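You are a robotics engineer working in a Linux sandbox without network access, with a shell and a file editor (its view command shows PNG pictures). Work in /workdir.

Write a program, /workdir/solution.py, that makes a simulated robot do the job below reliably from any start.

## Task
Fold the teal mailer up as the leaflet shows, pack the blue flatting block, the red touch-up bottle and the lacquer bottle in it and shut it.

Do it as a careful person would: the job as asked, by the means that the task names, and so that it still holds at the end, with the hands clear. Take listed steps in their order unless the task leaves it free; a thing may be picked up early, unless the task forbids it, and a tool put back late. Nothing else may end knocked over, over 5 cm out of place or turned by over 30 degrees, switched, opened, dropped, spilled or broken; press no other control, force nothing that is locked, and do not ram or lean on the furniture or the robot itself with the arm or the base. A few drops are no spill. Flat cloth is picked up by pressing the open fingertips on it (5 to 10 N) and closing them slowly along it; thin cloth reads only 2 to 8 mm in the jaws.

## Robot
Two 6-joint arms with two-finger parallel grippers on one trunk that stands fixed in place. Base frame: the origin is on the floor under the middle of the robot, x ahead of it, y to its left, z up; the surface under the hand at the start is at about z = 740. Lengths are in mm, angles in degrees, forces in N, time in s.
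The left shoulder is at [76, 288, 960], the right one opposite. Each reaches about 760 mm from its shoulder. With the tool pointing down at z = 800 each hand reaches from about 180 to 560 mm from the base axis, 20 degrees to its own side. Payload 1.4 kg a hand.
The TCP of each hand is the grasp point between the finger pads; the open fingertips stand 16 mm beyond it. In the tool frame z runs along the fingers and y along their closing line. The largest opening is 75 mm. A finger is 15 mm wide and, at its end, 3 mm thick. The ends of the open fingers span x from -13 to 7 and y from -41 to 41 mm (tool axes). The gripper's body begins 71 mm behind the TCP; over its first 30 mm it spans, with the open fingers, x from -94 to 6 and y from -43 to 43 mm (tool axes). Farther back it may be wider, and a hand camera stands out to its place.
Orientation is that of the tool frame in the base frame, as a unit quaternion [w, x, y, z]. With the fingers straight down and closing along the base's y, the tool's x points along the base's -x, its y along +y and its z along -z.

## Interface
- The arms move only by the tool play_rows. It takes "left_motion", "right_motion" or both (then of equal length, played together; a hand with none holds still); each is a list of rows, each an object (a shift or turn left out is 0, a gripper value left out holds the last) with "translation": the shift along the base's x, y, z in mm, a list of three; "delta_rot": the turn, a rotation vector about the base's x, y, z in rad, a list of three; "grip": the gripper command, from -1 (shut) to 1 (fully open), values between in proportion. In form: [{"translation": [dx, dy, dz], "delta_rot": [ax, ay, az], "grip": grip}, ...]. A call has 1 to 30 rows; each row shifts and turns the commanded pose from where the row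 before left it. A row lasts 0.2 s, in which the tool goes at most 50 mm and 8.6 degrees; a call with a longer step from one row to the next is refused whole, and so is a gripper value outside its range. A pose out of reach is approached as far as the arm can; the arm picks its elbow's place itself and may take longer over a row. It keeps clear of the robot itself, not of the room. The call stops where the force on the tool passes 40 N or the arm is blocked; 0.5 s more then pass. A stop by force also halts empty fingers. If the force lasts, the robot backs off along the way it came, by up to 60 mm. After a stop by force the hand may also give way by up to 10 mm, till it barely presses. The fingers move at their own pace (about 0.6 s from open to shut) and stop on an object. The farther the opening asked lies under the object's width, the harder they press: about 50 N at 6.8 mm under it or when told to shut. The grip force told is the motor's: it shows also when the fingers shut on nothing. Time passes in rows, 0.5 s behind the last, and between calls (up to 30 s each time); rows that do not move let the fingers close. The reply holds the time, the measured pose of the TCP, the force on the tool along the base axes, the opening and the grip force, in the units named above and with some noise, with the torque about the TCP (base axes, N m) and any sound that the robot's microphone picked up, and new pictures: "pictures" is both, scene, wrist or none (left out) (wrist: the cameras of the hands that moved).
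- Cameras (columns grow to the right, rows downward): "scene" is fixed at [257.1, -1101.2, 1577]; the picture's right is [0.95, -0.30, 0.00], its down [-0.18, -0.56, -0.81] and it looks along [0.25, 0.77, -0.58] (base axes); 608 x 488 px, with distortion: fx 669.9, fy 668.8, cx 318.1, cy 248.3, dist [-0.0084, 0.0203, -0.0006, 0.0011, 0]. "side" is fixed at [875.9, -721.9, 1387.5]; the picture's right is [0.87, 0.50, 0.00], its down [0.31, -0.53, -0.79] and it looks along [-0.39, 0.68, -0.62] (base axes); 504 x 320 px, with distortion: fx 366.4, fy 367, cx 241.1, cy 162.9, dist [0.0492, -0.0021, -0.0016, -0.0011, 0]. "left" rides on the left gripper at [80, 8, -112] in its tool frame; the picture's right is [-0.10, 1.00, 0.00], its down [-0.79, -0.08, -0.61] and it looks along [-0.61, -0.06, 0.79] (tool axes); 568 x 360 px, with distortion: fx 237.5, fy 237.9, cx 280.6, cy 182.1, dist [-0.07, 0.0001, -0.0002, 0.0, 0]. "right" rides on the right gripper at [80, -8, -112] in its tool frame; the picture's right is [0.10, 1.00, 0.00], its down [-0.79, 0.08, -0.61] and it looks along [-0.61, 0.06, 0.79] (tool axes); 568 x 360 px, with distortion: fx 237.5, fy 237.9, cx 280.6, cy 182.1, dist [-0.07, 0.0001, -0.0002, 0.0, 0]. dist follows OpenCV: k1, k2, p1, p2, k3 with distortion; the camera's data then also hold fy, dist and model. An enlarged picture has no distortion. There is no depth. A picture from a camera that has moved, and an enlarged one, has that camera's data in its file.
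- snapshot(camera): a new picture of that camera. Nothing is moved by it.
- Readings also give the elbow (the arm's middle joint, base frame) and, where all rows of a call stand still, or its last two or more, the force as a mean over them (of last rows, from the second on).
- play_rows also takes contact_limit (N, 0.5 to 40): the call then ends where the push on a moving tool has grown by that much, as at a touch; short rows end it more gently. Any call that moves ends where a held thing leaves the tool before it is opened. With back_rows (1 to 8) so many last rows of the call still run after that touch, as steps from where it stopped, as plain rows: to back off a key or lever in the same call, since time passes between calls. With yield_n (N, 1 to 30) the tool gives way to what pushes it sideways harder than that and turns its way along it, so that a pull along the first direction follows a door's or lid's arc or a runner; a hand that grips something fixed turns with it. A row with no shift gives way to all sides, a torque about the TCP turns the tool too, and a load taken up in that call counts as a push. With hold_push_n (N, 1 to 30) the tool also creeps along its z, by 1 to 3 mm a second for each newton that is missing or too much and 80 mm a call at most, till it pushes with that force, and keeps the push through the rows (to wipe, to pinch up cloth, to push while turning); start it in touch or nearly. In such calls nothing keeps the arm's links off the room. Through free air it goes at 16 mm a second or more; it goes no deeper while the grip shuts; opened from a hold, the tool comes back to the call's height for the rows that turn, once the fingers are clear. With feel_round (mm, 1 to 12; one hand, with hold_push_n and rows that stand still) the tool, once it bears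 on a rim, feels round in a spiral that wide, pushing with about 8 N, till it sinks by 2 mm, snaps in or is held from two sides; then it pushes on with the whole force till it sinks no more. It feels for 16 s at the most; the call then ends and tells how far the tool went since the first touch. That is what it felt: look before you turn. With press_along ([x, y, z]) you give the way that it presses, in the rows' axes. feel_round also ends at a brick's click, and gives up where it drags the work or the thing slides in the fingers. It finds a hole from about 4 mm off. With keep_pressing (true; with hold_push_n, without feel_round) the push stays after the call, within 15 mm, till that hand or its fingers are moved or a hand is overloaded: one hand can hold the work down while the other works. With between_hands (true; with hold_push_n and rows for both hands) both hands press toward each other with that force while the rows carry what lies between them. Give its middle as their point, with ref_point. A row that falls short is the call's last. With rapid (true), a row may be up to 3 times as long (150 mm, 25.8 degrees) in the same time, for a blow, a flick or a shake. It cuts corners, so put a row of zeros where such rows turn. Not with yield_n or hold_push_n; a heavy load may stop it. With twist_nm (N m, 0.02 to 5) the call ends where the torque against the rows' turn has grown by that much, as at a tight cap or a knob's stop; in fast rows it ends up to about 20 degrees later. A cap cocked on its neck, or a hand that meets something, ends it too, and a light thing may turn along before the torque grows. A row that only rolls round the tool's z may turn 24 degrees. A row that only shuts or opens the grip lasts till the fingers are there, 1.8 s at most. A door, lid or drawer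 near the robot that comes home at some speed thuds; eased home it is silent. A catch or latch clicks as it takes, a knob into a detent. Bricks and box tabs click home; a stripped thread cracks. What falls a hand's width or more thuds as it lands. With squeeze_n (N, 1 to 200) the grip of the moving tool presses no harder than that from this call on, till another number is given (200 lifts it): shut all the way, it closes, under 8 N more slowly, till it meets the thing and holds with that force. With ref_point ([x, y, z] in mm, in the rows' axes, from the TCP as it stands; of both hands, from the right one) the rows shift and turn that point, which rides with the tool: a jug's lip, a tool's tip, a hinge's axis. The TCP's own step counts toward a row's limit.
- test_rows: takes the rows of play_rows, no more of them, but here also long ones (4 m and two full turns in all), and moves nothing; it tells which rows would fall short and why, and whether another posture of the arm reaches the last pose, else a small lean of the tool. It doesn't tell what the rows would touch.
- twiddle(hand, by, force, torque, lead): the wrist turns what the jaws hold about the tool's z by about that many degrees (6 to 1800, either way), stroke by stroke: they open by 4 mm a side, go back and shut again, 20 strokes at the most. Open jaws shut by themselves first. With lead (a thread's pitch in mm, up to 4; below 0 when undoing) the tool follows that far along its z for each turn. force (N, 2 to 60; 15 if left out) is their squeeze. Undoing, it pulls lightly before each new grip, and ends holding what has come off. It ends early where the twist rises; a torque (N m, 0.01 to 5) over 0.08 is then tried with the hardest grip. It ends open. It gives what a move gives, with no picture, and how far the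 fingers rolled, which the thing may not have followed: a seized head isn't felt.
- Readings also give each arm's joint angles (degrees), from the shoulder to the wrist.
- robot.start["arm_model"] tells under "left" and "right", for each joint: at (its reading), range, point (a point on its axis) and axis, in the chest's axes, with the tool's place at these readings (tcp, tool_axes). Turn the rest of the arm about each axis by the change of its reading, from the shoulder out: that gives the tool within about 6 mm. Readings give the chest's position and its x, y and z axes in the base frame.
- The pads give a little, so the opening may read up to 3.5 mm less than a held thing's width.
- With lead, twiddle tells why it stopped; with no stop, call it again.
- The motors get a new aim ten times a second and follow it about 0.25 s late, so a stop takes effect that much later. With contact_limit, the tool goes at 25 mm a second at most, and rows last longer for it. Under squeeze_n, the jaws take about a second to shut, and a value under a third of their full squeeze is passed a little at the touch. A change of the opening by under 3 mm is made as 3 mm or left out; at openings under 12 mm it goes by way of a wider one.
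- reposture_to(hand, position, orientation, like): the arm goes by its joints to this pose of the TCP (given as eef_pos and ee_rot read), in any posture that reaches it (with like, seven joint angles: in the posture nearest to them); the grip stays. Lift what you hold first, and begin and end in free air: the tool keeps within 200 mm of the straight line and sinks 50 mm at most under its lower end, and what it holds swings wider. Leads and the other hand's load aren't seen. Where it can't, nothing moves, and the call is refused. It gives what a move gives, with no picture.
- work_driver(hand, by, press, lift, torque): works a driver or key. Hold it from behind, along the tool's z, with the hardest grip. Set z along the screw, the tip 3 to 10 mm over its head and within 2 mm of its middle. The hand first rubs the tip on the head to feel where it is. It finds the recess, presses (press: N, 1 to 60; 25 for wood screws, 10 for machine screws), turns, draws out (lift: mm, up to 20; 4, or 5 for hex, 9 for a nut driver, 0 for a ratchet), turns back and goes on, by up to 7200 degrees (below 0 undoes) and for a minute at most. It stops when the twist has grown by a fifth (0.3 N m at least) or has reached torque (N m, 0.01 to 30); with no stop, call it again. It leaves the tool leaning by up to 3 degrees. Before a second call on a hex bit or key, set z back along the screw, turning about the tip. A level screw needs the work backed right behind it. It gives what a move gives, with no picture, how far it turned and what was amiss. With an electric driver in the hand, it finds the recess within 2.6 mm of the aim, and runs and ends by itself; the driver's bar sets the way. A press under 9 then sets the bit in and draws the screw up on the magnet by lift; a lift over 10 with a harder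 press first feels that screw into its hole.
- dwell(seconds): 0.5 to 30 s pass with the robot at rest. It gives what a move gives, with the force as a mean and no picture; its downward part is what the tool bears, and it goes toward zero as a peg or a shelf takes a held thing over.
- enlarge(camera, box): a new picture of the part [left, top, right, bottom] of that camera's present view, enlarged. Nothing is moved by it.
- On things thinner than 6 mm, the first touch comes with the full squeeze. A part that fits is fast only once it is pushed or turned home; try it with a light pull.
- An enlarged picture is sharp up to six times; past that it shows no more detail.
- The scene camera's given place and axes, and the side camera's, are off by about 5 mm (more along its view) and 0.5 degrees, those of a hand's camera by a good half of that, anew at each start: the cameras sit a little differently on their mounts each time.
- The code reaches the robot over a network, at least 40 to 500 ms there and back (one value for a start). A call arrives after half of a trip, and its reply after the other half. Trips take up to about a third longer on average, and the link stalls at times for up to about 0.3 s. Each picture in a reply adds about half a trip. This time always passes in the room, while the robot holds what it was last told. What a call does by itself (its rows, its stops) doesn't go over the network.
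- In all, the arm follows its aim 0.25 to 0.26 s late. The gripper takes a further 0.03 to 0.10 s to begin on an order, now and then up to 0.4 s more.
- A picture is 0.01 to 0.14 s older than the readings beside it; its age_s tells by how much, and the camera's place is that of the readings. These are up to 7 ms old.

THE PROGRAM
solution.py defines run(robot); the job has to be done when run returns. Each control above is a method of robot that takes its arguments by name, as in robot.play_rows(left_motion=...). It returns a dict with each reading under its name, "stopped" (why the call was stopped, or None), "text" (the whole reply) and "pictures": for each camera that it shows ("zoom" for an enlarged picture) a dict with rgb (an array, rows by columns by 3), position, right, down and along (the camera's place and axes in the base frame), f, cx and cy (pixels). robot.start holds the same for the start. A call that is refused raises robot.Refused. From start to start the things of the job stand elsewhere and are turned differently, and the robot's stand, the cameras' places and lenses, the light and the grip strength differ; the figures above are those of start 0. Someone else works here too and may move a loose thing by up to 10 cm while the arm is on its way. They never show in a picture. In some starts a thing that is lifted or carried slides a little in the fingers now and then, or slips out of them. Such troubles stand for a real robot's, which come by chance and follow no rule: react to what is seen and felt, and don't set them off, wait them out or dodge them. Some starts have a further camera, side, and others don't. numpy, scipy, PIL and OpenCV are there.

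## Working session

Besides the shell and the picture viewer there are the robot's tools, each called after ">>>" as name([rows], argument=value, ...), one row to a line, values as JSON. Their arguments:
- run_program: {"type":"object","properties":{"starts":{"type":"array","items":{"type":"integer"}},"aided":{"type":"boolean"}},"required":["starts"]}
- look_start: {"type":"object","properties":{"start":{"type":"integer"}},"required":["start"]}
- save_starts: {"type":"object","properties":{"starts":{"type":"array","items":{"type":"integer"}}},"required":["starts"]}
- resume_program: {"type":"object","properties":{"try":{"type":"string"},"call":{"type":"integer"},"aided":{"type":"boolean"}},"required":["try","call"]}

Start 0 reads:
time: 0.0
left_eef_pos: [328.0, 76.8, 952.8]
left_ee_rot: [0.007, 0.0, 1.0, -0.007]
left_force: [0.1, 0.3, 0.6]
left_wrist_torque: [0.02, -0.02, 0.0]
left_finger_gap: 75.1
left_grip_force: 0.1
left_joint angles: [35.5, 23.8, 0.0, 81.7, 73.3, 89.8, 35.5]
left_elbow: [163.1, 227.1, 1202.1]
right_eef_pos: [333.8, -210.7, 952.8]
right_ee_rot: [0.002, 0.0, 1.0, 0.005]
right_force: [-0.6, -0.1, -0.5]
right_wrist_torque: [0.01, 0.01, 0.04]
right_finger_gap: 75.1
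right_grip_force: 0.1
right_joint angles: [15.5, 12.6, 0.0, 96.7, 70.4, 89.5, 15.5]
right_elbow: [135.0, -279.0, 1218.0]
chest position: [-0.0, 0.0, 959.9]
chest axes: [[1.0, 0.0, 0.0], [0.0, 1.0, 0.0], [0.0, 0.0, 1.0]]
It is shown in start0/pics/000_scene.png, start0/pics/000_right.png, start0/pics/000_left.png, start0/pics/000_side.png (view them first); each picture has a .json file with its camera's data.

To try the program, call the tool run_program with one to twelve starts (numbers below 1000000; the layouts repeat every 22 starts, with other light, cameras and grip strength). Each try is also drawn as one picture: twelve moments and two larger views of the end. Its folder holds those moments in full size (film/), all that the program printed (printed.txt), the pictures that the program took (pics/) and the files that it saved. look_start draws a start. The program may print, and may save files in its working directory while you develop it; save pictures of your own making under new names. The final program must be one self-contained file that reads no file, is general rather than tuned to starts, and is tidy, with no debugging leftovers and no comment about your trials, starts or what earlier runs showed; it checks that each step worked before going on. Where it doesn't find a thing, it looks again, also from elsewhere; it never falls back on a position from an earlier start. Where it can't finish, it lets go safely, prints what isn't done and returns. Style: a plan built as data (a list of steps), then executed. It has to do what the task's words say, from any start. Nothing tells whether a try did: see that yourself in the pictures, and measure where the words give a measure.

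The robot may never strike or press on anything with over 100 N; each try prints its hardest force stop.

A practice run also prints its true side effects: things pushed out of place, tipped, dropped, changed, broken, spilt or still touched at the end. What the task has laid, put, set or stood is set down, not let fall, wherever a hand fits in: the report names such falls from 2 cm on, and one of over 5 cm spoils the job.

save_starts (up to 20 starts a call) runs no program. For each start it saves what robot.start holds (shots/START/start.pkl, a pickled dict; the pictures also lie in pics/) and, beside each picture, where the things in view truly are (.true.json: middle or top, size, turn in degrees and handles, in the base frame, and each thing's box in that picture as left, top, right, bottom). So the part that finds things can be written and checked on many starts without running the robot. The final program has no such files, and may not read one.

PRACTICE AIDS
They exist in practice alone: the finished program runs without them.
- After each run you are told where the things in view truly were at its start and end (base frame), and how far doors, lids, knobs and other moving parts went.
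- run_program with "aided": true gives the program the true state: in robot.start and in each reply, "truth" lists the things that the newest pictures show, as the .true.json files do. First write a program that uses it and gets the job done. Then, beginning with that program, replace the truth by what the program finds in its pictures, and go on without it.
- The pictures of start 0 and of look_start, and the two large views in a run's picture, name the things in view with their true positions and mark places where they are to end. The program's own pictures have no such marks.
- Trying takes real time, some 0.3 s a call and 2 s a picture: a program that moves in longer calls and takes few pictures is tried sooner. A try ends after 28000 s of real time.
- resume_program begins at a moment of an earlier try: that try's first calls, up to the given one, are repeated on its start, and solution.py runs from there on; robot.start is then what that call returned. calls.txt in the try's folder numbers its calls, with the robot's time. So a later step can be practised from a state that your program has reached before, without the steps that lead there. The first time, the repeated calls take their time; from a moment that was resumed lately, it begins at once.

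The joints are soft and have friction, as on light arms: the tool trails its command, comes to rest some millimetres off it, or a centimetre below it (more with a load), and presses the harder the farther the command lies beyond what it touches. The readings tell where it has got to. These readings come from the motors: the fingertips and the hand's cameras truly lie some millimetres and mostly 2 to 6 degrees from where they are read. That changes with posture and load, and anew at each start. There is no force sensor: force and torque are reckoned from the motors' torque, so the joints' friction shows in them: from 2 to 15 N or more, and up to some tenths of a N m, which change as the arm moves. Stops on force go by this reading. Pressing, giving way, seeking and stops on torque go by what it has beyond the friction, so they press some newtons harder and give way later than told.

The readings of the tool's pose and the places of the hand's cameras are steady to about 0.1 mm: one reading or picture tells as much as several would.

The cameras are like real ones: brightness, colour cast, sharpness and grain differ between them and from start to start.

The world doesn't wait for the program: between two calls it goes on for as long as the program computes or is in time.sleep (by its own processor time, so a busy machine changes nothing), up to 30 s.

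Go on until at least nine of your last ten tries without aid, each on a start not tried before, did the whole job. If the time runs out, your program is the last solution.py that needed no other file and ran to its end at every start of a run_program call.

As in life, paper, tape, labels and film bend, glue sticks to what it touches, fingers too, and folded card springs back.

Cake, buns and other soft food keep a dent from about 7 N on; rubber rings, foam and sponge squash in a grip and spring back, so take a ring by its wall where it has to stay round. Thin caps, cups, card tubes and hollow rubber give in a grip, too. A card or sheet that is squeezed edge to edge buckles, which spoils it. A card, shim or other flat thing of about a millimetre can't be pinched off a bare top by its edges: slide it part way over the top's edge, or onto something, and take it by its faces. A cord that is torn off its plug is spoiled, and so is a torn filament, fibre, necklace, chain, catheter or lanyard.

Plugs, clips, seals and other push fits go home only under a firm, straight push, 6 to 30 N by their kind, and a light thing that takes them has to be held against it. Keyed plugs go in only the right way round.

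```bash
cd /workdir; ls -laR . | head -50; nproc; free -g; python3 -V; cat start0/pics/*.json
```

```text
.:
total 16
drwxr-xr-x  4 agent agent 4096 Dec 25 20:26 .
drwxr-xr-x 22 root  root  4096 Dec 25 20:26 ..
drwxr-xr-x  2 agent agent 4096 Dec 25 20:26 pics
drwxr-xr-x  3 agent agent 4096 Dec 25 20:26 start0

./pics:
total 8
drwxr-xr-x 2 agent agent 4096 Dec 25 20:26 .
drwxr-xr-x 4 agent agent 4096 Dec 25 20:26 ..

./start0:
total 12
drwxr-xr-x 3 agent agent 4096 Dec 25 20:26 .
drwxr-xr-x 4 agent agent 4096 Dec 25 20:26 ..
drwxr-xr-x 2 agent agent 4096 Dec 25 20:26 pics

./start0/pics:
total 1212
drwxr-xr-x 2 agent agent   4096 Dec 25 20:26 .
drwxr-xr-x 3 agent agent   4096 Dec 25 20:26 ..
-rw-r--r-- 1 agent agent    268 Jan  1  1970 000_left.json
-rw-r--r-- 1 agent agent 281954 Jan  1  1970 000_left.png
-rw-r--r-- 1 agent agent    271 Jan  1  1970 000_right.json
-rw-r--r-- 1 agent agent 266498 Jan  1  1970 000_right.png
-rw-r--r-- 1 agent agent    277 Jan  1  1970 000_scene.json
-rw-r--r-- 1 agent agent 387318 Jan  1  1970 000_scene.png
-rw-r--r-- 1 agent agent    276 Jan  1  1970 000_side.json
-rw-r--r-- 1 agent agent 272879 Jan  1  1970 000_side.png
2
               total        used        free      shared  buff/cache   available
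Mem:               3           0           3           0           0           3
Swap:              0           0           0
Python 3.13.15
{"position": [245.7, 85.9, 1062.8], "right": [0.0975, 0.9952, -0.0146], "down": [0.78, -0.0673, 0.6221], "along": [0.6181, -0.072, -0.7828], "f": 237.5, "cx": 280.6, "cy": 182.1, "fy": 237.9, "dist": [-0.07, 0.0001, -0.0002, 0.0, 0], "model": "radial", "age_s": 0.032}{"position": [253.2, -219.5, 1064.7], "right": [-0.0975, 0.9952, 0.0088], "down": [0.7867, 0.0717, 0.6133], "along": [0.6096, 0.0667, -0.7898], "f": 237.5, "cx": 280.6, "cy": 182.1, "fy": 237.9, "dist": [-0.07, 0.0001, -0.0002, 0.0, 0], "model": "radial", "age_s": 0.043}{"position": [257.1, -1101.2, 1577.0], "right": [0.9527, -0.3039, 0.0], "down": [-0.1777, -0.5571, -0.8112], "along": [0.2465, 0.7728, -0.5848], "f": 669.9, "cx": 318.1, "cy": 248.3, "fy": 668.8, "dist": [-0.0084, 0.0203, -0.0006, 0.0011, 0], "model": "radial", "age_s": 0.108}{"position": [875.9, -721.9, 1387.5], "right": [0.8656, 0.5007, 0.0], "down": [0.3094, -0.5348, -0.7863], "along": [-0.3937, 0.6806, -0.6179], "f": 366.4, "cx": 241.1, "cy": 162.9, "fy": 367.0, "dist": [0.0492, -0.0021, -0.0016, -0.0011, 0], "model": "radial", "age_s": 0.062}
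```

View /workdir/start0/pics/000_scene.png

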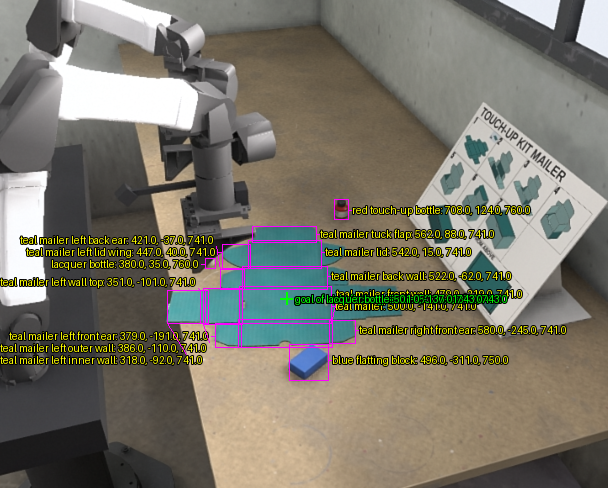

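View /workdir/start0/pics/000_right.png

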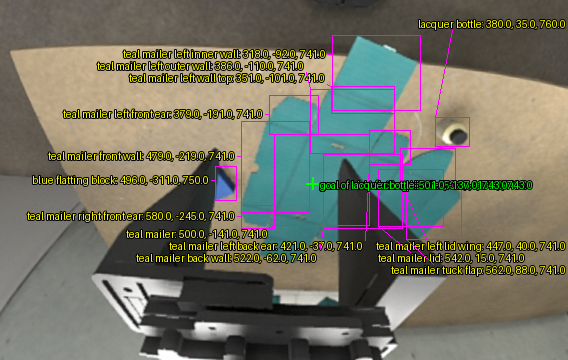

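View /workdir/start0/pics/000_left.png

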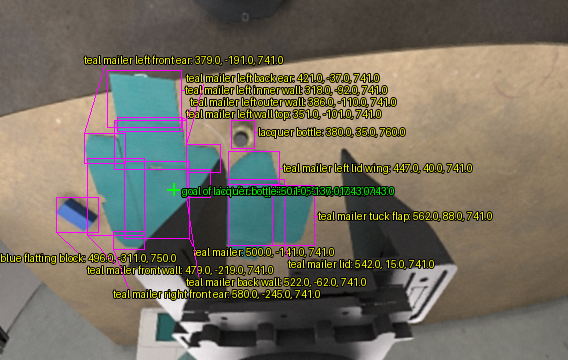

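View /workdir/start0/pics/000_side.png

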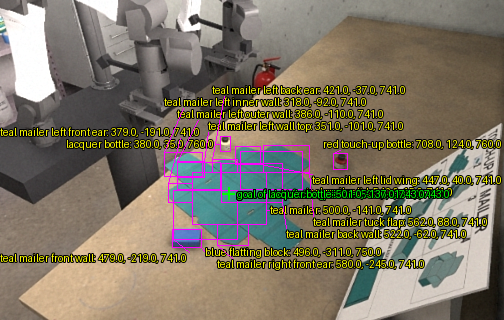

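>>> save_starts(starts=[0,1,2,3,4,5,6,7,8,9,10,11,12,13,14,15,16,17,18,19])

```text
shots/0: start.pkl, pics/000_scene.true.json, pics/000_right.true.json, pics/000_left.true.json, pics/000_side.true.json
shots/1: start.pkl, pics/000_scene.true.json, pics/000_right.true.json, pics/000_left.true.json, pics/000_side.true.json
shots/2: start.pkl, pics/000_scene.true.json, pics/000_right.true.json, pics/000_left.true.json, pics/000_side.true.json
shots/3: start.pkl, pics/000_scene.true.json, pics/000_right.true.json, pics/000_left.true.json, pics/000_side.true.json
shots/4: start.pkl, pics/000_scene.true.json, pics/000_right.true.json, pics/000_left.true.json, pics/000_side.true.json
shots/5: start.pkl, pics/000_scene.true.json, pics/000_right.true.json, pics/000_left.true.json, pics/000_side.true.json
shots/6: start.pkl, pics/000_scene.true.json, pics/000_right.true.json, pics/000_left.true.json, pics/000_side.true.json
shots/7: start.pkl, pics/000_scene.true.json, pics/000_right.true.json, pics/000_left.true.json, pics/000_side.true.json
shots/8: start.pkl, pics/000_scene.true.json, pics/000_right.true.json, pics/000_left.true.json, pics/000_side.true.json
shots/9: start.pkl, pics/000_scene.true.json, pics/000_right.true.json, pics/000_left.true.json, pics/000_side.true.json
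shots/10: start.pkl, pics/000_scene.true.json, pics/000_right.true.json, pics/000_left.true.json, pics/000_side.true.json
shots/11: start.pkl, pics/000_scene.true.json, pics/000_right.true.json, pics/000_left.true.json, pics/000_side.true.json
shots/12: start.pkl, pics/000_scene.true.json, pics/000_right.true.json, pics/000_left.true.json, pics/000_side.true.json
shots/13: start.pkl, pics/000_scene.true.json, pics/000_right.true.json, pics/000_left.true.json, pics/000_side.true.json
shots/14: start.pkl, pics/000_scene.true.json, pics/000_right.true.json, pics/000_left.true.json, pics/000_side.true.json
shots/15: start.pkl, pics/000_scene.true.json, pics/000_right.true.json, pics/000_left.true.json, pics/000_side.true.json
shots/16: start.pkl, pics/000_scene.true.json, pics/000_right.true.json, pics/000_left.true.json, pics/000_side.true.json
shots/17: start.pkl, pics/000_scene.true.json, pics/000_right.true.json, pics/000_left.true.json, pics/000_side.true.json
shots/18: start.pkl, pics/000_scene.true.json, pics/000_right.true.json, pics/000_left.true.json, pics/000_side.true.json
shots/19: start.pkl, pics/000_scene.true.json, pics/000_right.true.json, pics/000_left.true.json, pics/000_side.true.json
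```

```bash
cd /workdir; cat > solution.py <<'EOF'
def run(robot):
    print(robot.start['text'])
    print(robot.start.keys())
    print(robot.start['arm_model'])
    print(dir(robot))
    r = robot.enlarge(camera='scene', box=[400,95,608,345])
    print(r['text'])
    r = robot.enlarge(camera='scene', box=[450,100,560,210])
    r = robot.enlarge(camera='scene', box=[500,140,608,250])
    r = robot.enlarge(camera='scene', box=[410,160,530,280])
    r = robot.enlarge(camera='scene', box=[470,200,590,340])
    r = robot.enlarge(camera='scene', box=[160,190,420,390])
    r = robot.enlarge(camera='side', box=[150,120,360,270])
    r = robot.enlarge(camera='side', box=[330,120,504,320])
EOF
```

```text
(no output)
```

>>> run_program(starts=[0], aided=true)

```text
start 0: the program ran to its end; ended at 4 s after 8 calls; force stops 0; side effects: none; picture: runs/002_start0/film.png
truly, at the start (base frame, mm): teal mailer middle [500.0, -141.0, 741.0], turned -15.0 degrees; blue flatting block middle [496.0, -311.0, 750.0], turned -150.0 degrees; teal mailer inside top [501.0, -137.0, 743.0], turned -15.0 degrees; red touch-up bottle middle [708.0, 124.0, 760.0], turned 0.0 degrees; lacquer bottle middle [380.0, 35.0, 760.0], turned -9.0 degrees; teal mailer left front ear middle [379.0, -191.0, 741.0], turned to -0.0 degrees (shut 90.0, open 0.0); teal mailer left wall top middle [351.0, -101.0, 741.0], turned to -0.0 degrees (shut 90.0, open 0.0); teal mailer left outer wall middle [386.0, -110.0, 741.0], turned to -0.0 degrees (shut 90.0, open 0.0); teal mailer left inner wall middle [318.0, -92.0, 741.0], turned to -0.0 degrees (shut 90.0, open 0.0); teal mailer left lid wing middle [447.0, 40.0, 741.0], turned to 0.0 degrees (shut 90.0, open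 0.0); teal mailer front wall middle [479.0, -219.0, 741.0], turned to 0.0 degrees (shut 90.0, open 0.0); teal mailer left back ear middle [421.0, -37.0, 741.0], turned to 0.0 degrees (shut 90.0, open 0.0); teal mailer lid middle [542.0, 15.0, 741.0], turned to -0.0 degrees (shut 90.0, open 0.0); teal mailer tuck flap middle [562.0, 88.0, 741.0], turned to -0.0 degrees (shut 90.0, open 0.0); teal mailer back wall middle [522.0, -62.0, 741.0], turned to -0.0 degrees (shut 90.0, open 0.0); teal mailer right front ear middle [580.0, -245.0, 741.0], turned to -0.0 degrees (shut 90.0, open 0.0)
truly, at the end (base frame, mm): teal mailer middle [500.0, -141.0, 741.0], turned -15.0 degrees; blue flatting block middle [496.0, -311.0, 750.0], turned -150.0 degrees; teal mailer inside top [501.0, -137.0, 743.0], turned -15.0 degrees; red touch-up bottle middle [708.0, 124.0, 760.0], turned 0.0 degrees; lacquer bottle middle [380.0, 35.0, 760.0], turned -9.0 degrees; teal mailer left front ear middle [379.0, -191.0, 741.0], turned to -0.0 degrees (shut 90.0, open 0.0); teal mailer left wall top middle [351.0, -101.0, 741.0], turned to -0.0 degrees (shut 90.0, open 0.0); teal mailer left outer wall middle [386.0, -110.0, 741.0], turned to -0.0 degrees (shut 90.0, open 0.0); teal mailer left inner wall middle [318.0, -92.0, 741.0], turned to -0.0 degrees (shut 90.0, open 0.0); teal mailer left lid wing middle [447.0, 40.0, 741.0], turned to 0.0 degrees (shut 90.0, open 0.0); teal mailer front wall middle [479.0, -219.0, 741.0], turned to 0.0 degrees (shut 90.0, open 0.0); teal mailer left back ear middle [421.0, -37.0, 741.0], turned to 0.0 degrees (shut 90.0, open 0.0); teal mailer lid middle [542.0, 15.0, 741.0], turned to -0.0 degrees (shut 90.0, open 0.0); teal mailer tuck flap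 middle [562.0, 88.0, 741.0], turned to -0.0 degrees (shut 90.0, open 0.0); teal mailer back wall middle [522.0, -62.0, 741.0], turned to -0.0 degrees (shut 90.0, open 0.0); teal mailer right front ear middle [580.0, -245.0, 741.0], turned to -0.0 degrees (shut 90.0, open 0.0)
truly, parts that move: teal mailer left front ear turns from 90 (shut) to 0 (open) degrees: -0 at the start, -0 to -0 on the way, -0 at the end; teal mailer left wall top turns from 90 (shut) to 0 (open) degrees: -0 at the start, -0 to -0 on the way, -0 at the end; teal mailer left outer wall turns from 90 (shut) to 0 (open) degrees: -0 at the start, -0 to -0 on the way, -0 at the end; teal mailer left inner wall turns from 90 (shut) to 0 (open) degrees: -0 at the start, -0 to -0 on the way, -0 at the end; teal mailer left lid wing turns from 90 (shut) to 0 (open) degrees: 0 at the start, 0 to 0 on the way, 0 at the end; teal mailer front wall turns from 90 (shut) to 0 (open) degrees: 0 at the start, 0 to 0 on the way, 0 at the end; teal mailer left back ear turns from 90 (shut) to 0 (open) degrees: 0 at the start, 0 to 0 on the way, 0 at the end; teal mailer lid turns from 90 (shut) to 0 (open) degrees: -0 at the start, -0 to -0 on the way, -0 at the end
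0.1
right_joint angles: [15.5, 12.6, 0.0, 96.7, 70.4, 89.5, 15.5]
right_elbow: [135.0, -279.0, 1218.0]
chest position: [-0.0, 0.0, 959.9]
chest axes: [[1.0, 0.0, 0.0], [0.0, 1.0, 0.0], [0.0, 0.0, 1.0]]
dict_keys(['stopped', 'text', 'time', 'left_eef_pos', 'left_ee_rot', 'left_force', 'left_wrist_torque', 'left_finger_gap', 'left_grip_force', 'left_joint angles', 'left_elbow', 'right_eef_pos', 'right_ee_rot', 'right_force', 'right_wrist_torque', 'right_finger_gap', 'right_grip_force', 'right_joint angles', 'right_elbow', 'chest position', 'chest axes', 'truth', 'pictures', 'arm_model'])
{'left': {'at': [35.48, 23.81, 0.0, 81.73, 73.33, 89.77, 35.5], 'range': [[-148.0, 173.0], [-88.0, 118.0], [0.0, 0.0], [2.0, 175.0], [-88.0, 88.0], [2.0, 178.0], [-118.0, 118.0]], 'point': [[60.0, 300.0, -40.9], [76.3, 288.4, 0.0], [76.3, 288.4, 0.0], [163.1, 226.5, 241.5], [368.4, 80.2, 233.7], [401.7, 56.5, 160.5], [370.1, 78.9, 124.4]], 'axis': [[0.0, 0.0, -1.0], [0.5804, 0.8144, 0.0], [0.0, 0.0, 0.0], [0.5804, 0.8144, 0.0], [0.5804, 0.8144, 0.0], [0.8142, -0.5803, 0.0198], [-0.0137, 0.0148, 0.9998]], 'slides': [False, False, False, False, False, False, False], 'tcp': [327.9, 76.9, -7.2], 'tool_axes': [[-0.9999, -0.0004, -0.0137], [-0.0002, 0.9999, -0.0148], [0.0137, -0.0148, -0.9998]]}, 'right': {'at': [15.46, 12.64, 0.0, 96.67, 70.35, 89.52, 15.46], 'range': [[-148.0, 173.0], [-88.0, 118.0], [0.0, 0.0], [2.0, 175.0], [-88.0, 88.0], [2.0, 178.0], [-118.0, 118.0]], 'point': [[60.0, -300.0, -40.9], [79.3, -294.6, 0.0], [79.3, -294.6, 0.0], [135.0, -279.2, 257.6], [376.9, -212.3, 233.2], [415.4, -201.7, 159.4], [377.5, -211.9, 123.9]], 'axis': [[0.0, 0.0, 1.0], [-0.2666, 0.9638, 0.0], [0.0, 0.0, 0.0], [-0.2666, 0.9638, 0.0], [-0.2666, 0.9638, 0.0], [-0.9638, -0.2666, -0.0058], [0.0033, 0.0096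, -0.9999]], 'slides': [False, False, False, False, False, False, False], 'tcp': [333.9, -210.6, -7.3], 'tool_axes': [[-1.0, 0.0001, -0.0033], [0.0, 1.0, 0.0096], [0.0033, 0.0096, -0.9999]]}}
['Refused', '__class__', '__delattr__', '__dict__', '__dir__', '__doc__', '__eq__', '__firstlineno__', '__format__', '__ge__', '__getattr__', '__getattribute__', '__getstate__', '__gt__', '__hash__', '__init__', '__init_subclass__', '__le__', '__lt__', '__module__', '__ne__', '__new__', '__reduce__', '__reduce_ex__', '__repr__', '__setattr__', '__sizeof__', '__static_attributes__', '__str__', '__subclasshook__', '__weakref__', '_answer', '_n', 'start']
1.94 times; it has an f, cx and cy of its own
```

```bash
cd /workdir; ls -R runs | head -60; cat runs/002_start0/calls.txt; cat shots/0/pics/000_scene.true.json; cat runs/002_start0/printed.txt | head -40
```

```text
runs:
002_start0

runs/002_start0:
calls.txt
film
film.png
pics
printed.txt
solution.py

runs/002_start0/film:
00_0s.png
01_0s.png
02_0s.png
03_0s.png
04_0s.png
05_0s.png
06_4s.png
07_4s.png
08_4s.png
09_4s.png
10_4s.png
11_4s.png

runs/002_start0/pics:
000_left.json
000_left.png
000_right.json
000_right.png
000_scene.json
000_scene.png
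000_side.json
000_side.png
001_zoom.json
001_zoom.png
002_zoom.json
002_zoom.png
003_zoom.json
003_zoom.png
004_zoom.json
004_zoom.png
005_zoom.json
005_zoom.png
006_zoom.json
006_zoom.png
007_zoom.json
007_zoom.png
008_zoom.json
008_zoom.png
1 0.2 s enlarge
2 0.7 s enlarge
3 1.3 s enlarge
4 1.8 s enlarge
5 2.4 s enlarge
6 2.9 s enlarge
7 3.5 s enlarge
8 4.0 s enlarge
{"time_s": 0.0, "things": [{"name": "teal mailer", "centre": [500.0, -141.0, 741.0], "size": [171.0, 98.0, 3.0], "yaw": -15.0, "tilt": 0, "foot_top_z": [740.0, 743.0], "box": [239, 286, 331, 323]}, {"name": "blue flatting block", "centre": [496.0, -311.0, 750.0], "size": [60.0, 38.0, 20.0], "yaw": -150.0, "tilt": 0, "foot_top_z": [740.0, 760.0], "box": [289, 344, 328, 380]}, {"name": "teal mailer inside", "top": [501.0, -137.0, 743.0], "size": [127.0, 71.0], "yaw": -15.0}, {"name": "red touch-up bottle", "centre": [708.0, 124.0, 760.0], "size": [32.0, 32.0, 40.0], "yaw": 0.0, "tilt": 0, "foot_top_z": [740.0, 780.0], "box": [334, 199, 348, 219]}, {"name": "lacquer bottle", "centre": [380.0, 35.0, 760.0], "size": [32.0, 32.0, 40.0], "yaw": -9.0, "tilt": 0, "foot_top_z": [740.0, 780.0], "box": [205, 258, 215, 268]}, {"name": "teal mailer left front ear", "centre": [379.0, -191.0, 741.0], "handles": [[365.0, -184.0, 741.0]], "moves": "turns", "axis": [0.26, 0.97, 0.0], "pivot": [400.0, -199.0, 741.0], "now": -0.0, "shut_open": [90.0, 0.0], "box": [215, 323, 241, 347]}, {"name": "teal mailer left wall top", "centre": [351.0, -101.0, 741.0], "moves": "turns", "axis": [0.26, 0.97, 0.0], "pivot": [355.0, -102.0, 741.0], "now": -0.0, "shut_open": [90.0, 0.0], "box": [200, 290, 208, 323]}, {"name": "teal mailer left outer wall", "centre": [386.0, -110.0, 741.0], "moves": "turns", "axis": [0.26, 0.97, 0.0], "pivot": [418.0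, -119.0, 741.0], "now": -0.0, "shut_open": [90.0, 0.0], "box": [203, 288, 242, 324]}, {"name": "teal mailer left inner wall", "centre": [318.0, -92.0, 741.0], "handles": [[294.0, -86.0, 741.0]], "moves": "turns", "axis": [0.26, 0.97, 0.0], "pivot": [348.0, -100.0, 741.0], "now": -0.0, "shut_open": [90.0, 0.0], "box": [167, 290, 205, 323]}, {"name": "teal mailer left lid wing", "centre": [447.0, 40.0, 741.0], "handles": [[426.0, 55.0, 741.0]], "moves": "turns", "axis": [0.26, 0.97, 0.0], "pivot": [470.0, 33.0, 741.0], "now": 0.0, "shut_open": [90.0, 0.0], "box": [222, 244, 250, 268]}, {"name": "teal mailer front wall", "centre": [479.0, -219.0, 741.0], "moves": "turns", "axis": [-0.97, 0.26, 0.0], "pivot": [488.0, -188.0, 741.0], "now": 0.0, "shut_open": [90.0, 0.0], "box": [238, 319, 332, 347]}, {"name": "teal mailer left back ear", "centre": [421.0, -37.0, 741.0], "handles": [[405.0, -36.0, 741.0]], "moves": "turns", "axis": [0.26, 0.97, 0.0], "pivot": [442.0, -40.0, 741.0], "now": 0.0, "shut_open": [90.0, 0.0], "box": [220, 269, 244, 289]}, {"name": "teal mailer lid", "centre": [542.0, 15.0, 741.0], "moves": "turns", "axis": [0.97, -0.26, 0.0], "pivot": [530.0, -31.0, 741.0], "now": -0.0, "shut_open": [90.0, 0.0], "box": [248, 240, 321, 268]}, {"name": "teal mailer tuck flap", "centre": [562.0, 88.0, 741.0], "handles": [[568.0, 109.0, 741.0]], "moves": "turns", "axis": [0.97, -0.26, 0.0], "pivot": [555.0, 60.0, 741.0], "now": -0.0, "shut_open": [90.0, 0.0], "box": [252, 226, 316, 242]}, {"name": "teal mailer back wall", "centre": [522.0, -62.0, 741.0], "moves": "turns", "axis": [0.97, -0.26, 0.0], "pivot": [513.0, -94.0, 741.0], "now": -0.0, "shut_open": [90.0, 0.0], "box": [242, 266, 327, 289]}, {"name": "teal mailer right front ear", "centre": [580.0, -245.0, 741.0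], "handles": [[596.0, -246.0, 741.0]], "moves": "turns", "axis": [-0.26, -0.97, 0.0], "pivot": [559.0, -242.0, 741.0], "now": -0.0, "shut_open": [90.0, 0.0], "box": [329, 320, 355, 343]}]}time: 0.0
left_eef_pos: [328.0, 76.8, 952.8]
left_ee_rot: [0.007, 0.0, 1.0, -0.007]
left_force: [0.1, 0.3, 0.6]
left_wrist_torque: [0.02, -0.02, 0.0]
left_finger_gap: 75.1
left_grip_force: 0.1
left_joint angles: [35.5, 23.8, 0.0, 81.7, 73.3, 89.8, 35.5]
left_elbow: [163.1, 227.1, 1202.1]
right_eef_pos: [333.8, -210.7, 952.8]
right_ee_rot: [0.002, 0.0, 1.0, 0.005]
right_force: [-0.6, -0.1, -0.5]
right_wrist_torque: [0.01, 0.01, 0.04]
right_finger_gap: 75.1
right_grip_force: 0.1
right_joint angles: [15.5, 12.6, 0.0, 96.7, 70.4, 89.5, 15.5]
right_elbow: [135.0, -279.0, 1218.0]
chest position: [-0.0, 0.0, 959.9]
chest axes: [[1.0, 0.0, 0.0], [0.0, 1.0, 0.0], [0.0, 0.0, 1.0]]
dict_keys(['stopped', 'text', 'time', 'left_eef_pos', 'left_ee_rot', 'left_force', 'left_wrist_torque', 'left_finger_gap', 'left_grip_force', 'left_joint angles', 'left_elbow', 'right_eef_pos', 'right_ee_rot', 'right_force', 'right_wrist_torque', 'right_finger_gap', 'right_grip_force', 'right_joint angles', 'right_elbow', 'chest position', 'chest axes', 'truth', 'pictures', 'arm_model'])
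{'left': {'at': [35.48, 23.81, 0.0, 81.73, 73.33, 89.77, 35.5], 'range': [[-148.0, 173.0], [-88.0, 118.0], [0.0, 0.0], [2.0, 175.0], [-88.0, 88.0], [2.0, 178.0], [-118.0, 118.0]], 'point': [[60.0, 300.0, -40.9], [76.3, 288.4, 0.0], [76.3, 288.4, 0.0], [163.1, 226.5, 241.5], [368.4, 80.2, 233.7], [401.7, 56.5, 160.5], [370.1, 78.9, 124.4]], 'axis': [[0.0, 0.0, -1.0], [0.5804, 0.8144, 0.0], [0.0, 0.0, 0.0], [0.5804, 0.8144, 0.0], [0.5804, 0.8144, 0.0], [0.8142, -0.5803, 0.0198], [-0.0137, 0.0148, 0.9998]], 'slides': [False, False, False, False, False, False, False], 'tcp': [327.9, 76.9, -7.2], 'tool_axes': [[-0.9999, -0.0004, -0.0137], [-0.0002, 0.9999, -0.0148], [0.0137, -0.0148, -0.9998]]}, 'right': {'at': [15.46, 12.64, 0.0, 96.67, 70.35, 89.52, 15.46], 'range': [[-148.0, 173.0], [-88.0, 118.0], [0.0, 0.0], [2.0, 175.0], [-88.0, 88.0], [2.0, 178.0], [-118.0, 118.0]], 'point': [[60.0, -300.0, -40.9], [79.3, -294.6, 0.0], [79.3, -294.6, 0.0], [135.0, -279.2, 257.6], [376.9, -212.3, 233.2], [415.4, -201.7, 159.4], [377.5, -211.9, 123.9]], 'axis': [[0.0, 0.0, 1.0], [-0.2666, 0.9638, 0.0], [0.0, 0.0, 0.0], [-0.2666, 0.9638, 0.0], [-0.2666, 0.9638, 0.0], [-0.9638, -0.2666, -0.0058], [0.0033, 0.0096, -0.9999]], 'slides': [False, False, False, False, False, False, False], 'tcp': [333.9, -210.6, -7.3], 'tool_axes': [[-1.0, 0.0001, -0.0033], [0.0, 1.0, 0.0096], [0.0033, 0.0096, -0.9999]]}}
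['Refused', '__class__', '__delattr__', '__dict__', '__dir__', '__doc__', '__eq__', '__firstlineno__', '__format__', '__ge__', '__getattr__', '__getattribute__', '__getstate__', '__gt__', '__hash__', '__init__', '__init_subclass__', '__le__', '__lt__', '__module__', '__ne__', '__new__', '__reduce__', '__reduce_ex__', '__repr__', '__setattr__', '__sizeof__', '__static_attributes__', '__str__', '__subclasshook__', '__weakref__', '_answer', '_n', 'start']
1.94 times; it has an f, cx and cy of its own
```

View /workdir/runs/002_start0/pics/001_zoom.png

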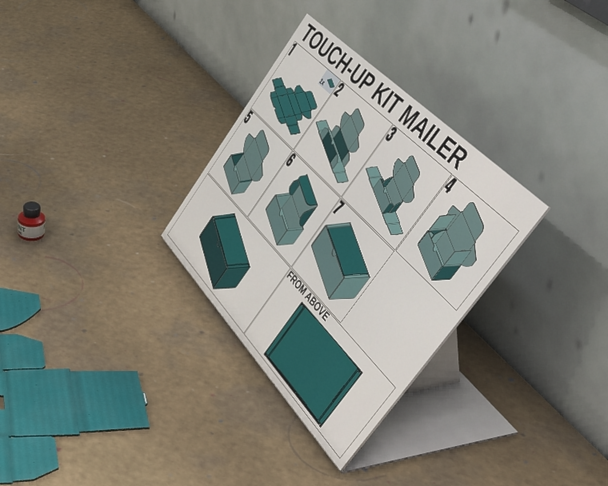

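View /workdir/runs/002_start0/pics/002_zoom.png

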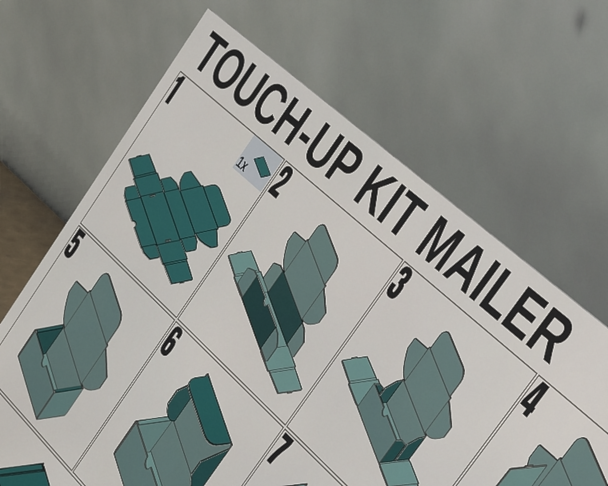

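View /workdir/runs/002_start0/pics/006_zoom.png

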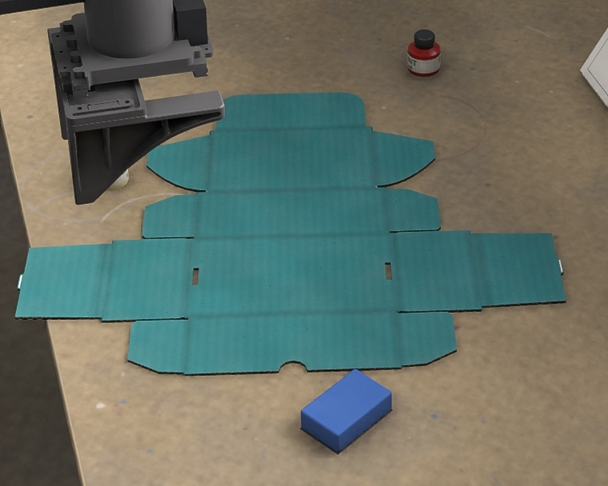

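View /workdir/runs/002_start0/pics/007_zoom.png

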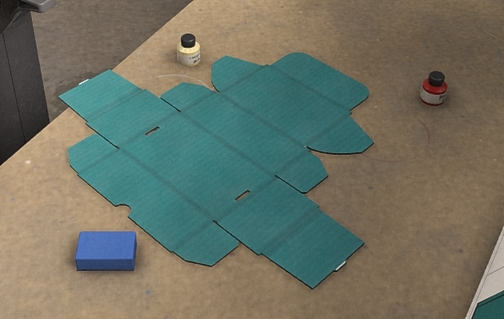

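View /workdir/runs/002_start0/film.png

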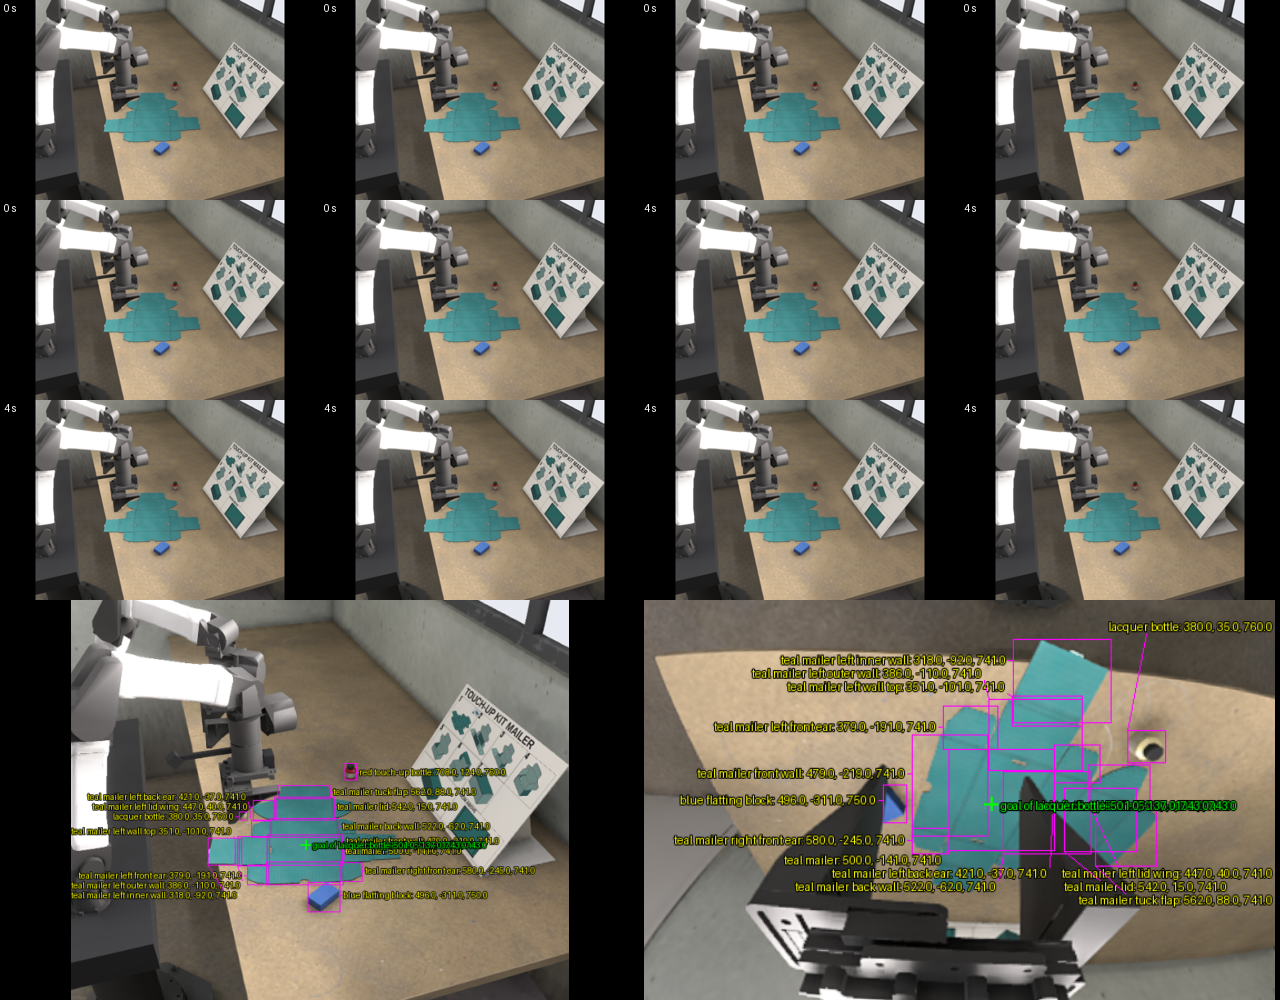

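```bash
cd /workdir; mkdir -p tmp; cat > tmp/leaf.py <<'EOF'
import cv2, numpy as np, json
d='runs/002_start0/pics/'
def cam(n):
    j=json.load(open(d+n+'.json')); return j
c1=cam('001_zoom')
def K(c): return np.array([[c['f'],0,c['cx']],[0,c.get('fy',c['f']),c['cy']],[0,0,1]])@np.array([c['right'],c['down'],c['along']])
src=np.float32([[307,14],[548,208],[341,470],[162,236]])
dst=np.float32([[0,0],[1500,0],[1500,1100],[0,1100]])
H=cv2.getPerspectiveTransform(src,dst)
out=cv2.warpPerspective(cv2.imread(d+'001_zoom.png'),H,(1500,1100),flags=cv2.INTER_CUBIC)
for n in ['005_zoom','004_zoom','003_zoom','002_zoom']:
    c=cam(n); im=cv2.imread(d+n+'.png')
    Hn=H@K(c1)@np.linalg.inv(K(c))
    w=cv2.warpPerspective(im,Hn,(1500,1100),flags=cv2.INTER_CUBIC)
    m=cv2.warpPerspective(np.ones(im.shape[:2],np.uint8),Hn,(1500,1100))
    m=cv2.erode(m,np.ones((7,7)))
    out[m>0]=w[m>0]
cv2.imwrite('tmp/leaf.png',out)
import glob
ims=[]
for s in range(20):
    im=cv2.imread(f'shots/{s}/pics/000_scene.png')
    print(s,im.shape, sorted(glob.glob(f'shots/{s}/pics/*.png')).__len__())
    im=cv2.resize(im,(400,320)); cv2.putText(im,str(s),(5,25),0,1,(0,255,255),2); ims.append(im)
cv2.imwrite('tmp/all1.png',np.vstack([np.hstack(ims[i*4:i*4+4]) for i in range(3)]))
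cv2.imwrite('tmp/all2.png',np.vstack([np.hstack(ims[i*4:i*4+4]) for i in range(3,5)]))
EOF
python3 tmp/leaf.py
python3 - <<'EOF'
import pickle, json, glob
for s in range(20):
    T={}
    for f in glob.glob(f'/workdir/shots/{s}/pics/*.true.json'):
        for t in json.load(open(f))['things']: T[t['name']]=t
    st=pickle.load(open(f'/workdir/shots/{s}/start.pkl','rb'))
    print(s, 'L',st['left_eef_pos'],'R',st['right_eef_pos'], 'chest',st['chest position'], 'scene', st['pictures']['scene']['position'])
    for n,t in T.items():
        if 'moves' not in t: print('    ',n,t.get('centre',t.get('top')),t['size'],t['yaw'])
EOF
```

```text
0 (488, 608, 3) 4
1 (488, 608, 3) 4
2 (488, 608, 3) 4
3 (488, 608, 3) 4
4 (488, 608, 3) 4
5 (488, 608, 3) 4
6 (488, 608, 3) 4
7 (488, 608, 3) 4
8 (488, 608, 3) 4
9 (488, 608, 3) 4
10 (488, 608, 3) 4
11 (488, 608, 3) 4
12 (488, 608, 3) 4
13 (488, 608, 3) 4
14 (488, 608, 3) 4
15 (488, 608, 3) 4
16 (488, 608, 3) 4
17 (488, 608, 3) 4
18 (488, 608, 3) 4
19 (488, 608, 3) 4
0 L [328.0, 76.8, 952.8] R [333.8, -210.7, 952.8] chest [-0.0, 0.0, 959.9] scene [  257.1 -1101.2  1577. ]
     teal mailer [500.0, -141.0, 741.0] [171.0, 98.0, 3.0] -15.0
     blue flatting block [496.0, -311.0, 750.0] [60.0, 38.0, 20.0] -150.0
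     teal mailer inside [501.0, -137.0, 743.0] [127.0, 71.0] -15.0
     red touch-up bottle [708.0, 124.0, 760.0] [32.0, 32.0, 40.0] 0.0
     lacquer bottle [380.0, 35.0, 760.0] [32.0, 32.0, 40.0] -9.0
1 L [361.4, 161.5, 952.9] R [302.0, -143.8, 973.3] chest [0.0, -0.0, 960.0] scene [  435.8 -1168.3  1530.4]
     teal mailer [477.0, 5.0, 741.0] [171.0, 98.0, 3.0] -141.0
     blue flatting block [521.0, -408.0, 750.0] [60.0, 38.0, 20.0] 161.0
     teal mailer inside [480.0, 2.0, 743.0] [127.0, 71.0] -141.0
     red touch-up bottle [383.0, 147.0, 760.0] [32.0, 32.0, 40.0] 161.0
     lacquer bottle [496.0, 266.0, 760.0] [32.0, 32.0, 40.0] -123.0
2 L [271.6, 37.8, 953.1] R [314.0, -238.5, 1009.1] chest [-0.0, -0.0, 960.1] scene [ 210.2  309.5 1597.4]
     teal mailer [503.0, -72.0, 741.0] [171.0, 98.0, 3.0] -144.0
     blue flatting block [398.0, -443.0, 750.0] [60.0, 38.0, 20.0] -26.0
     teal mailer inside [505.0, -75.0, 743.0] [127.0, 71.0] -144.0
     red touch-up bottle [426.0, 88.0, 760.0] [32.0, 32.0, 40.0] -51.0
     lacquer bottle [363.0, 53.0, 760.0] [32.0, 32.0, 40.0] 44.0
3 L [290.6, 164.5, 1017.1] R [265.1, -63.0, 974.4] chest [-0.0, 0.1, 960.1] scene [ 323.1  669.  1612.4]
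     teal mailer [435.0, 15.0, 741.0] [171.0, 98.0, 3.0] -77.0
     blue flatting block [364.0, -287.0, 750.0] [60.0, 38.0, 20.0] -155.0
     teal mailer inside [438.0, 16.0, 743.0] [127.0, 71.0] -77.0
     red touch-up bottle [362.0, 437.0, 760.0] [32.0, 32.0, 40.0] 96.0
     lacquer bottle [283.0, 208.0, 760.0] [32.0, 32.0, 40.0] 169.0
4 L [307.0, 131.7, 952.6] R [310.8, -121.6, 984.5] chest [0.1, 0.1, 960.1] scene [ 632.9 -483.5 1612.2]
     teal mailer [510.0, -59.0, 741.0] [171.0, 98.0, 3.0] 12.0
     blue flatting block [335.0, -209.0, 750.0] [60.0, 38.0, 20.0] 5.0
     teal mailer inside [509.0, -55.0, 743.0] [127.0, 71.0] 12.0
     red touch-up bottle [433.0, 292.0, 760.0] [32.0, 32.0, 40.0] 147.0
     lacquer bottle [573.0, 200.0, 760.0] [32.0, 32.0, 40.0] 3.0
5 L [241.3, 484.4, 1015.9] R [320.6, -85.0, 952.0] chest [0.0, 0.0, 959.9] scene [1.0000e+00 3.8620e+02 1.7076e+03]
     teal mailer [481.0, 27.0, 741.0] [171.0, 98.0, 3.0] -48.0
     blue flatting block [435.0, -362.0, 750.0] [60.0, 38.0, 20.0] 55.0
     teal mailer inside [484.0, 30.0, 743.0] [127.0, 71.0] -48.0
     red touch-up bottle [398.0, 280.0, 760.0] [32.0, 32.0, 40.0] -3.0
     lacquer bottle [496.0, 310.0, 760.0] [32.0, 32.0, 40.0] -118.0
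6 L [308.7, 126.0, 953.0] R [294.3, -158.6, 1014.1] chest [-0.2, -0.1, 960.0] scene [ 298.1  785.8 1823.6]
     teal mailer [400.0, -65.0, 741.0] [171.0, 98.0, 3.0] -51.0
     blue flatting block [511.0, -466.0, 750.0] [60.0, 38.0, 20.0] 70.0
     teal mailer inside [403.0, -62.0, 743.0] [127.0, 71.0] -51.0
     red touch-up bottle [486.0, 235.0, 760.0] [32.0, 32.0, 40.0] -164.0
     lacquer bottle [357.0, 182.0, 760.0] [32.0, 32.0, 40.0] 116.0
7 L [274.0, 16.8, 953.0] R [316.3, -236.1, 952.5] chest [0.1, -0.0, 959.9] scene [ 326.1  653.4 1397.9]
     teal mailer [404.0, -195.0, 741.0] [171.0, 98.0, 3.0] -90.0
     blue flatting block [529.0, -388.0, 750.0] [60.0, 38.0, 20.0] -24.0
     teal mailer inside [408.0, -195.0, 743.0] [127.0, 71.0] -90.0
     red touch-up bottle [616.0, 90.0, 760.0] [32.0, 32.0, 40.0] 159.0
     lacquer bottle [436.0, 181.0, 760.0] [32.0, 32.0, 40.0] 8.0
8 L [344.9, 192.6, 952.7] R [325.7, -80.8, 952.9] chest [0.0, -0.1, 960.0] scene [ 104.9 -614.  1357.3]
     teal mailer [442.0, 18.0, 741.0] [171.0, 98.0, 3.0] 162.0
     blue flatting block [456.0, -307.0, 750.0] [60.0, 38.0, 20.0] -114.0
     teal mailer inside [440.0, 15.0, 743.0] [127.0, 71.0] 162.0
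     red touch-up bottle [403.0, 218.0, 760.0] [32.0, 32.0, 40.0] 129.0
     lacquer bottle [560.0, 326.0, 760.0] [32.0, 32.0, 40.0] -149.0
9 L [273.0, 450.6, 997.6] R [302.2, -144.1, 985.8] chest [-0.2, -0.0, 959.8] scene [ 376.9  809.5 1921.3]
     teal mailer [473.0, -108.0, 741.0] [171.0, 98.0, 3.0] -73.0
     blue flatting block [366.0, -353.0, 750.0] [60.0, 38.0, 20.0] -141.0
     teal mailer inside [476.0, -107.0, 743.0] [127.0, 71.0] -73.0
     red touch-up bottle [492.0, 197.0, 760.0] [32.0, 32.0, 40.0] 111.0
     lacquer bottle [525.0, 266.0, 760.0] [32.0, 32.0, 40.0] 168.0
10 L [266.7, 66.2, 985.4] R [376.7, -223.3, 951.8] chest [0.0, -0.0, 960.1] scene [  157.5 -1371.3  1907.5]
     teal mailer [424.0, -76.0, 741.0] [171.0, 98.0, 3.0] 27.0
     blue flatting block [459.0, -359.0, 750.0] [60.0, 38.0, 20.0] -144.0
     teal mailer inside [422.0, -72.0, 743.0] [127.0, 71.0] 27.0
     red touch-up bottle [298.0, 211.0, 760.0] [32.0, 32.0, 40.0] 175.0
     lacquer bottle [546.0, 157.0, 760.0] [32.0, 32.0, 40.0] -158.0
11 L [323.5, 81.4, 953.3] R [348.9, -185.3, 952.2] chest [0.0, -0.1, 960.1] scene [   41.7 -1002.   1647.9]
     teal mailer [458.0, -76.0, 741.0] [171.0, 98.0, 3.0] 92.0
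     blue flatting block [619.0, -299.0, 750.0] [60.0, 38.0, 20.0] 81.0
     teal mailer inside [454.0, -77.0, 743.0] [127.0, 71.0] 92.0
     red touch-up bottle [406.0, 179.0, 760.0] [32.0, 32.0, 40.0] 166.0
     lacquer bottle [324.0, 155.0, 760.0] [32.0, 32.0, 40.0] -82.0
12 L [317.1, 104.4, 952.8] R [306.5, -122.7, 974.1] chest [0.0, -0.1, 960.1] scene [ 232.6 -540.7 1638.1]
     teal mailer [462.0, -78.0, 741.0] [171.0, 98.0, 3.0] 50.0
     blue flatting block [377.0, -349.0, 750.0] [60.0, 38.0, 20.0] -22.0
     teal mailer inside [459.0, -76.0, 743.0] [127.0, 71.0] 50.0
     red touch-up bottle [548.0, 189.0, 760.0] [32.0, 32.0, 40.0] 120.0
     lacquer bottle [368.0, 246.0, 760.0] [32.0, 32.0, 40.0] 55.0
13 L [325.0, 82.0, 952.8] R [328.1, -219.4, 952.4] chest [-0.1, -0.0, 960.0] scene [ -167.  -1005.9  2192.1]
     teal mailer [490.0, -190.0, 741.0] [171.0, 98.0, 3.0] 18.0
     blue flatting block [388.0, -441.0, 750.0] [60.0, 38.0, 20.0] 165.0
     teal mailer inside [489.0, -186.0, 743.0] [127.0, 71.0] 18.0
     red touch-up bottle [367.0, 334.0, 760.0] [32.0, 32.0, 40.0] -107.0
     lacquer bottle [287.0, 248.0, 760.0] [32.0, 32.0, 40.0] 97.0
14 L [289.3, 269.5, 951.0] R [327.5, -71.4, 951.4] chest [-0.0, -0.0, 960.0] scene [1012.6 -280.7 1563. ]
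     teal mailer [458.0, 70.0, 741.0] [171.0, 98.0, 3.0] -79.0
     blue flatting block [618.0, -130.0, 750.0] [60.0, 38.0, 20.0] 114.0
     teal mailer inside [462.0, 71.0, 743.0] [127.0, 71.0] -79.0
     red touch-up bottle [536.0, 385.0, 760.0] [32.0, 32.0, 40.0] 116.0
     lacquer bottle [636.0, 336.0, 760.0] [32.0, 32.0, 40.0] 73.0
15 L [321.4, 92.4, 953.0] R [306.1, -131.6, 1002.9] chest [0.0, 0.0, 959.9] scene [ 201.3 -738.8 1479.1]
     teal mailer [504.0, -31.0, 741.0] [171.0, 98.0, 3.0] 166.0
     blue flatting block [511.0, -377.0, 750.0] [60.0, 38.0, 20.0] -77.0
     teal mailer inside [503.0, -35.0, 743.0] [127.0, 71.0] 166.0
     red touch-up bottle [560.0, 169.0, 760.0] [32.0, 32.0, 40.0] -161.0
     lacquer bottle [433.0, 256.0, 760.0] [32.0, 32.0, 40.0] 150.0
16 L [335.5, 207.4, 951.9] R [320.3, -96.5, 952.5] chest [0.0, -0.0, 960.1] scene [  67.4  712.2 1368.9]
     teal mailer [428.0, 37.0, 741.0] [171.0, 98.0, 3.0] -67.0
     blue flatting block [381.0, -232.0, 750.0] [60.0, 38.0, 20.0] 144.0
     teal mailer inside [431.0, 38.0, 743.0] [127.0, 71.0] -67.0
     red touch-up bottle [603.0, 256.0, 760.0] [32.0, 32.0, 40.0] -133.0
     lacquer bottle [284.0, 166.0, 760.0] [32.0, 32.0, 40.0] 124.0
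17 L [290.9, 319.1, 954.5] R [272.7, 5.1, 952.4] chest [-0.0, -0.0, 959.9] scene [ 191.5 -607.6 1453.6]
     teal mailer [546.0, 104.0, 741.0] [171.0, 98.0, 3.0] 108.0
     blue flatting block [310.0, -202.0, 750.0] [60.0, 38.0, 20.0] -135.0
     teal mailer inside [542.0, 102.0, 743.0] [127.0, 71.0] 108.0
     red touch-up bottle [277.0, 453.0, 760.0] [32.0, 32.0, 40.0] -65.0
     lacquer bottle [477.0, 384.0, 760.0] [32.0, 32.0, 40.0] -81.0
18 L [380.7, 443.3, 946.6] R [305.8, -249.3, 983.4] chest [0.1, 0.1, 959.7] scene [ 227.8 -849.5 1411.9]
     teal mailer [379.0, -161.0, 741.0] [171.0, 98.0, 3.0] 139.0
     blue flatting block [389.0, -446.0, 750.0] [60.0, 38.0, 20.0] 158.0
     teal mailer inside [376.0, -164.0, 743.0] [127.0, 71.0] 139.0
     red touch-up bottle [518.0, 69.0, 760.0] [32.0, 32.0, 40.0] -77.0
     lacquer bottle [452.0, 140.0, 760.0] [32.0, 32.0, 40.0] 104.0
19 L [298.6, 147.9, 987.5] R [314.8, -97.0, 951.9] chest [0.2, -0.0, 960.2] scene [ 115.7 -684.3 1442. ]
     teal mailer [364.0, -44.0, 741.0] [171.0, 98.0, 3.0] -94.0
     blue flatting block [562.0, -224.0, 750.0] [60.0, 38.0, 20.0] 14.0
     teal mailer inside [368.0, -44.0, 743.0] [127.0, 71.0] -94.0
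     red touch-up bottle [395.0, 326.0, 760.0] [32.0, 32.0, 40.0] -77.0
     lacquer bottle [241.0, 212.0, 760.0] [32.0, 32.0, 40.0] 159.0
```

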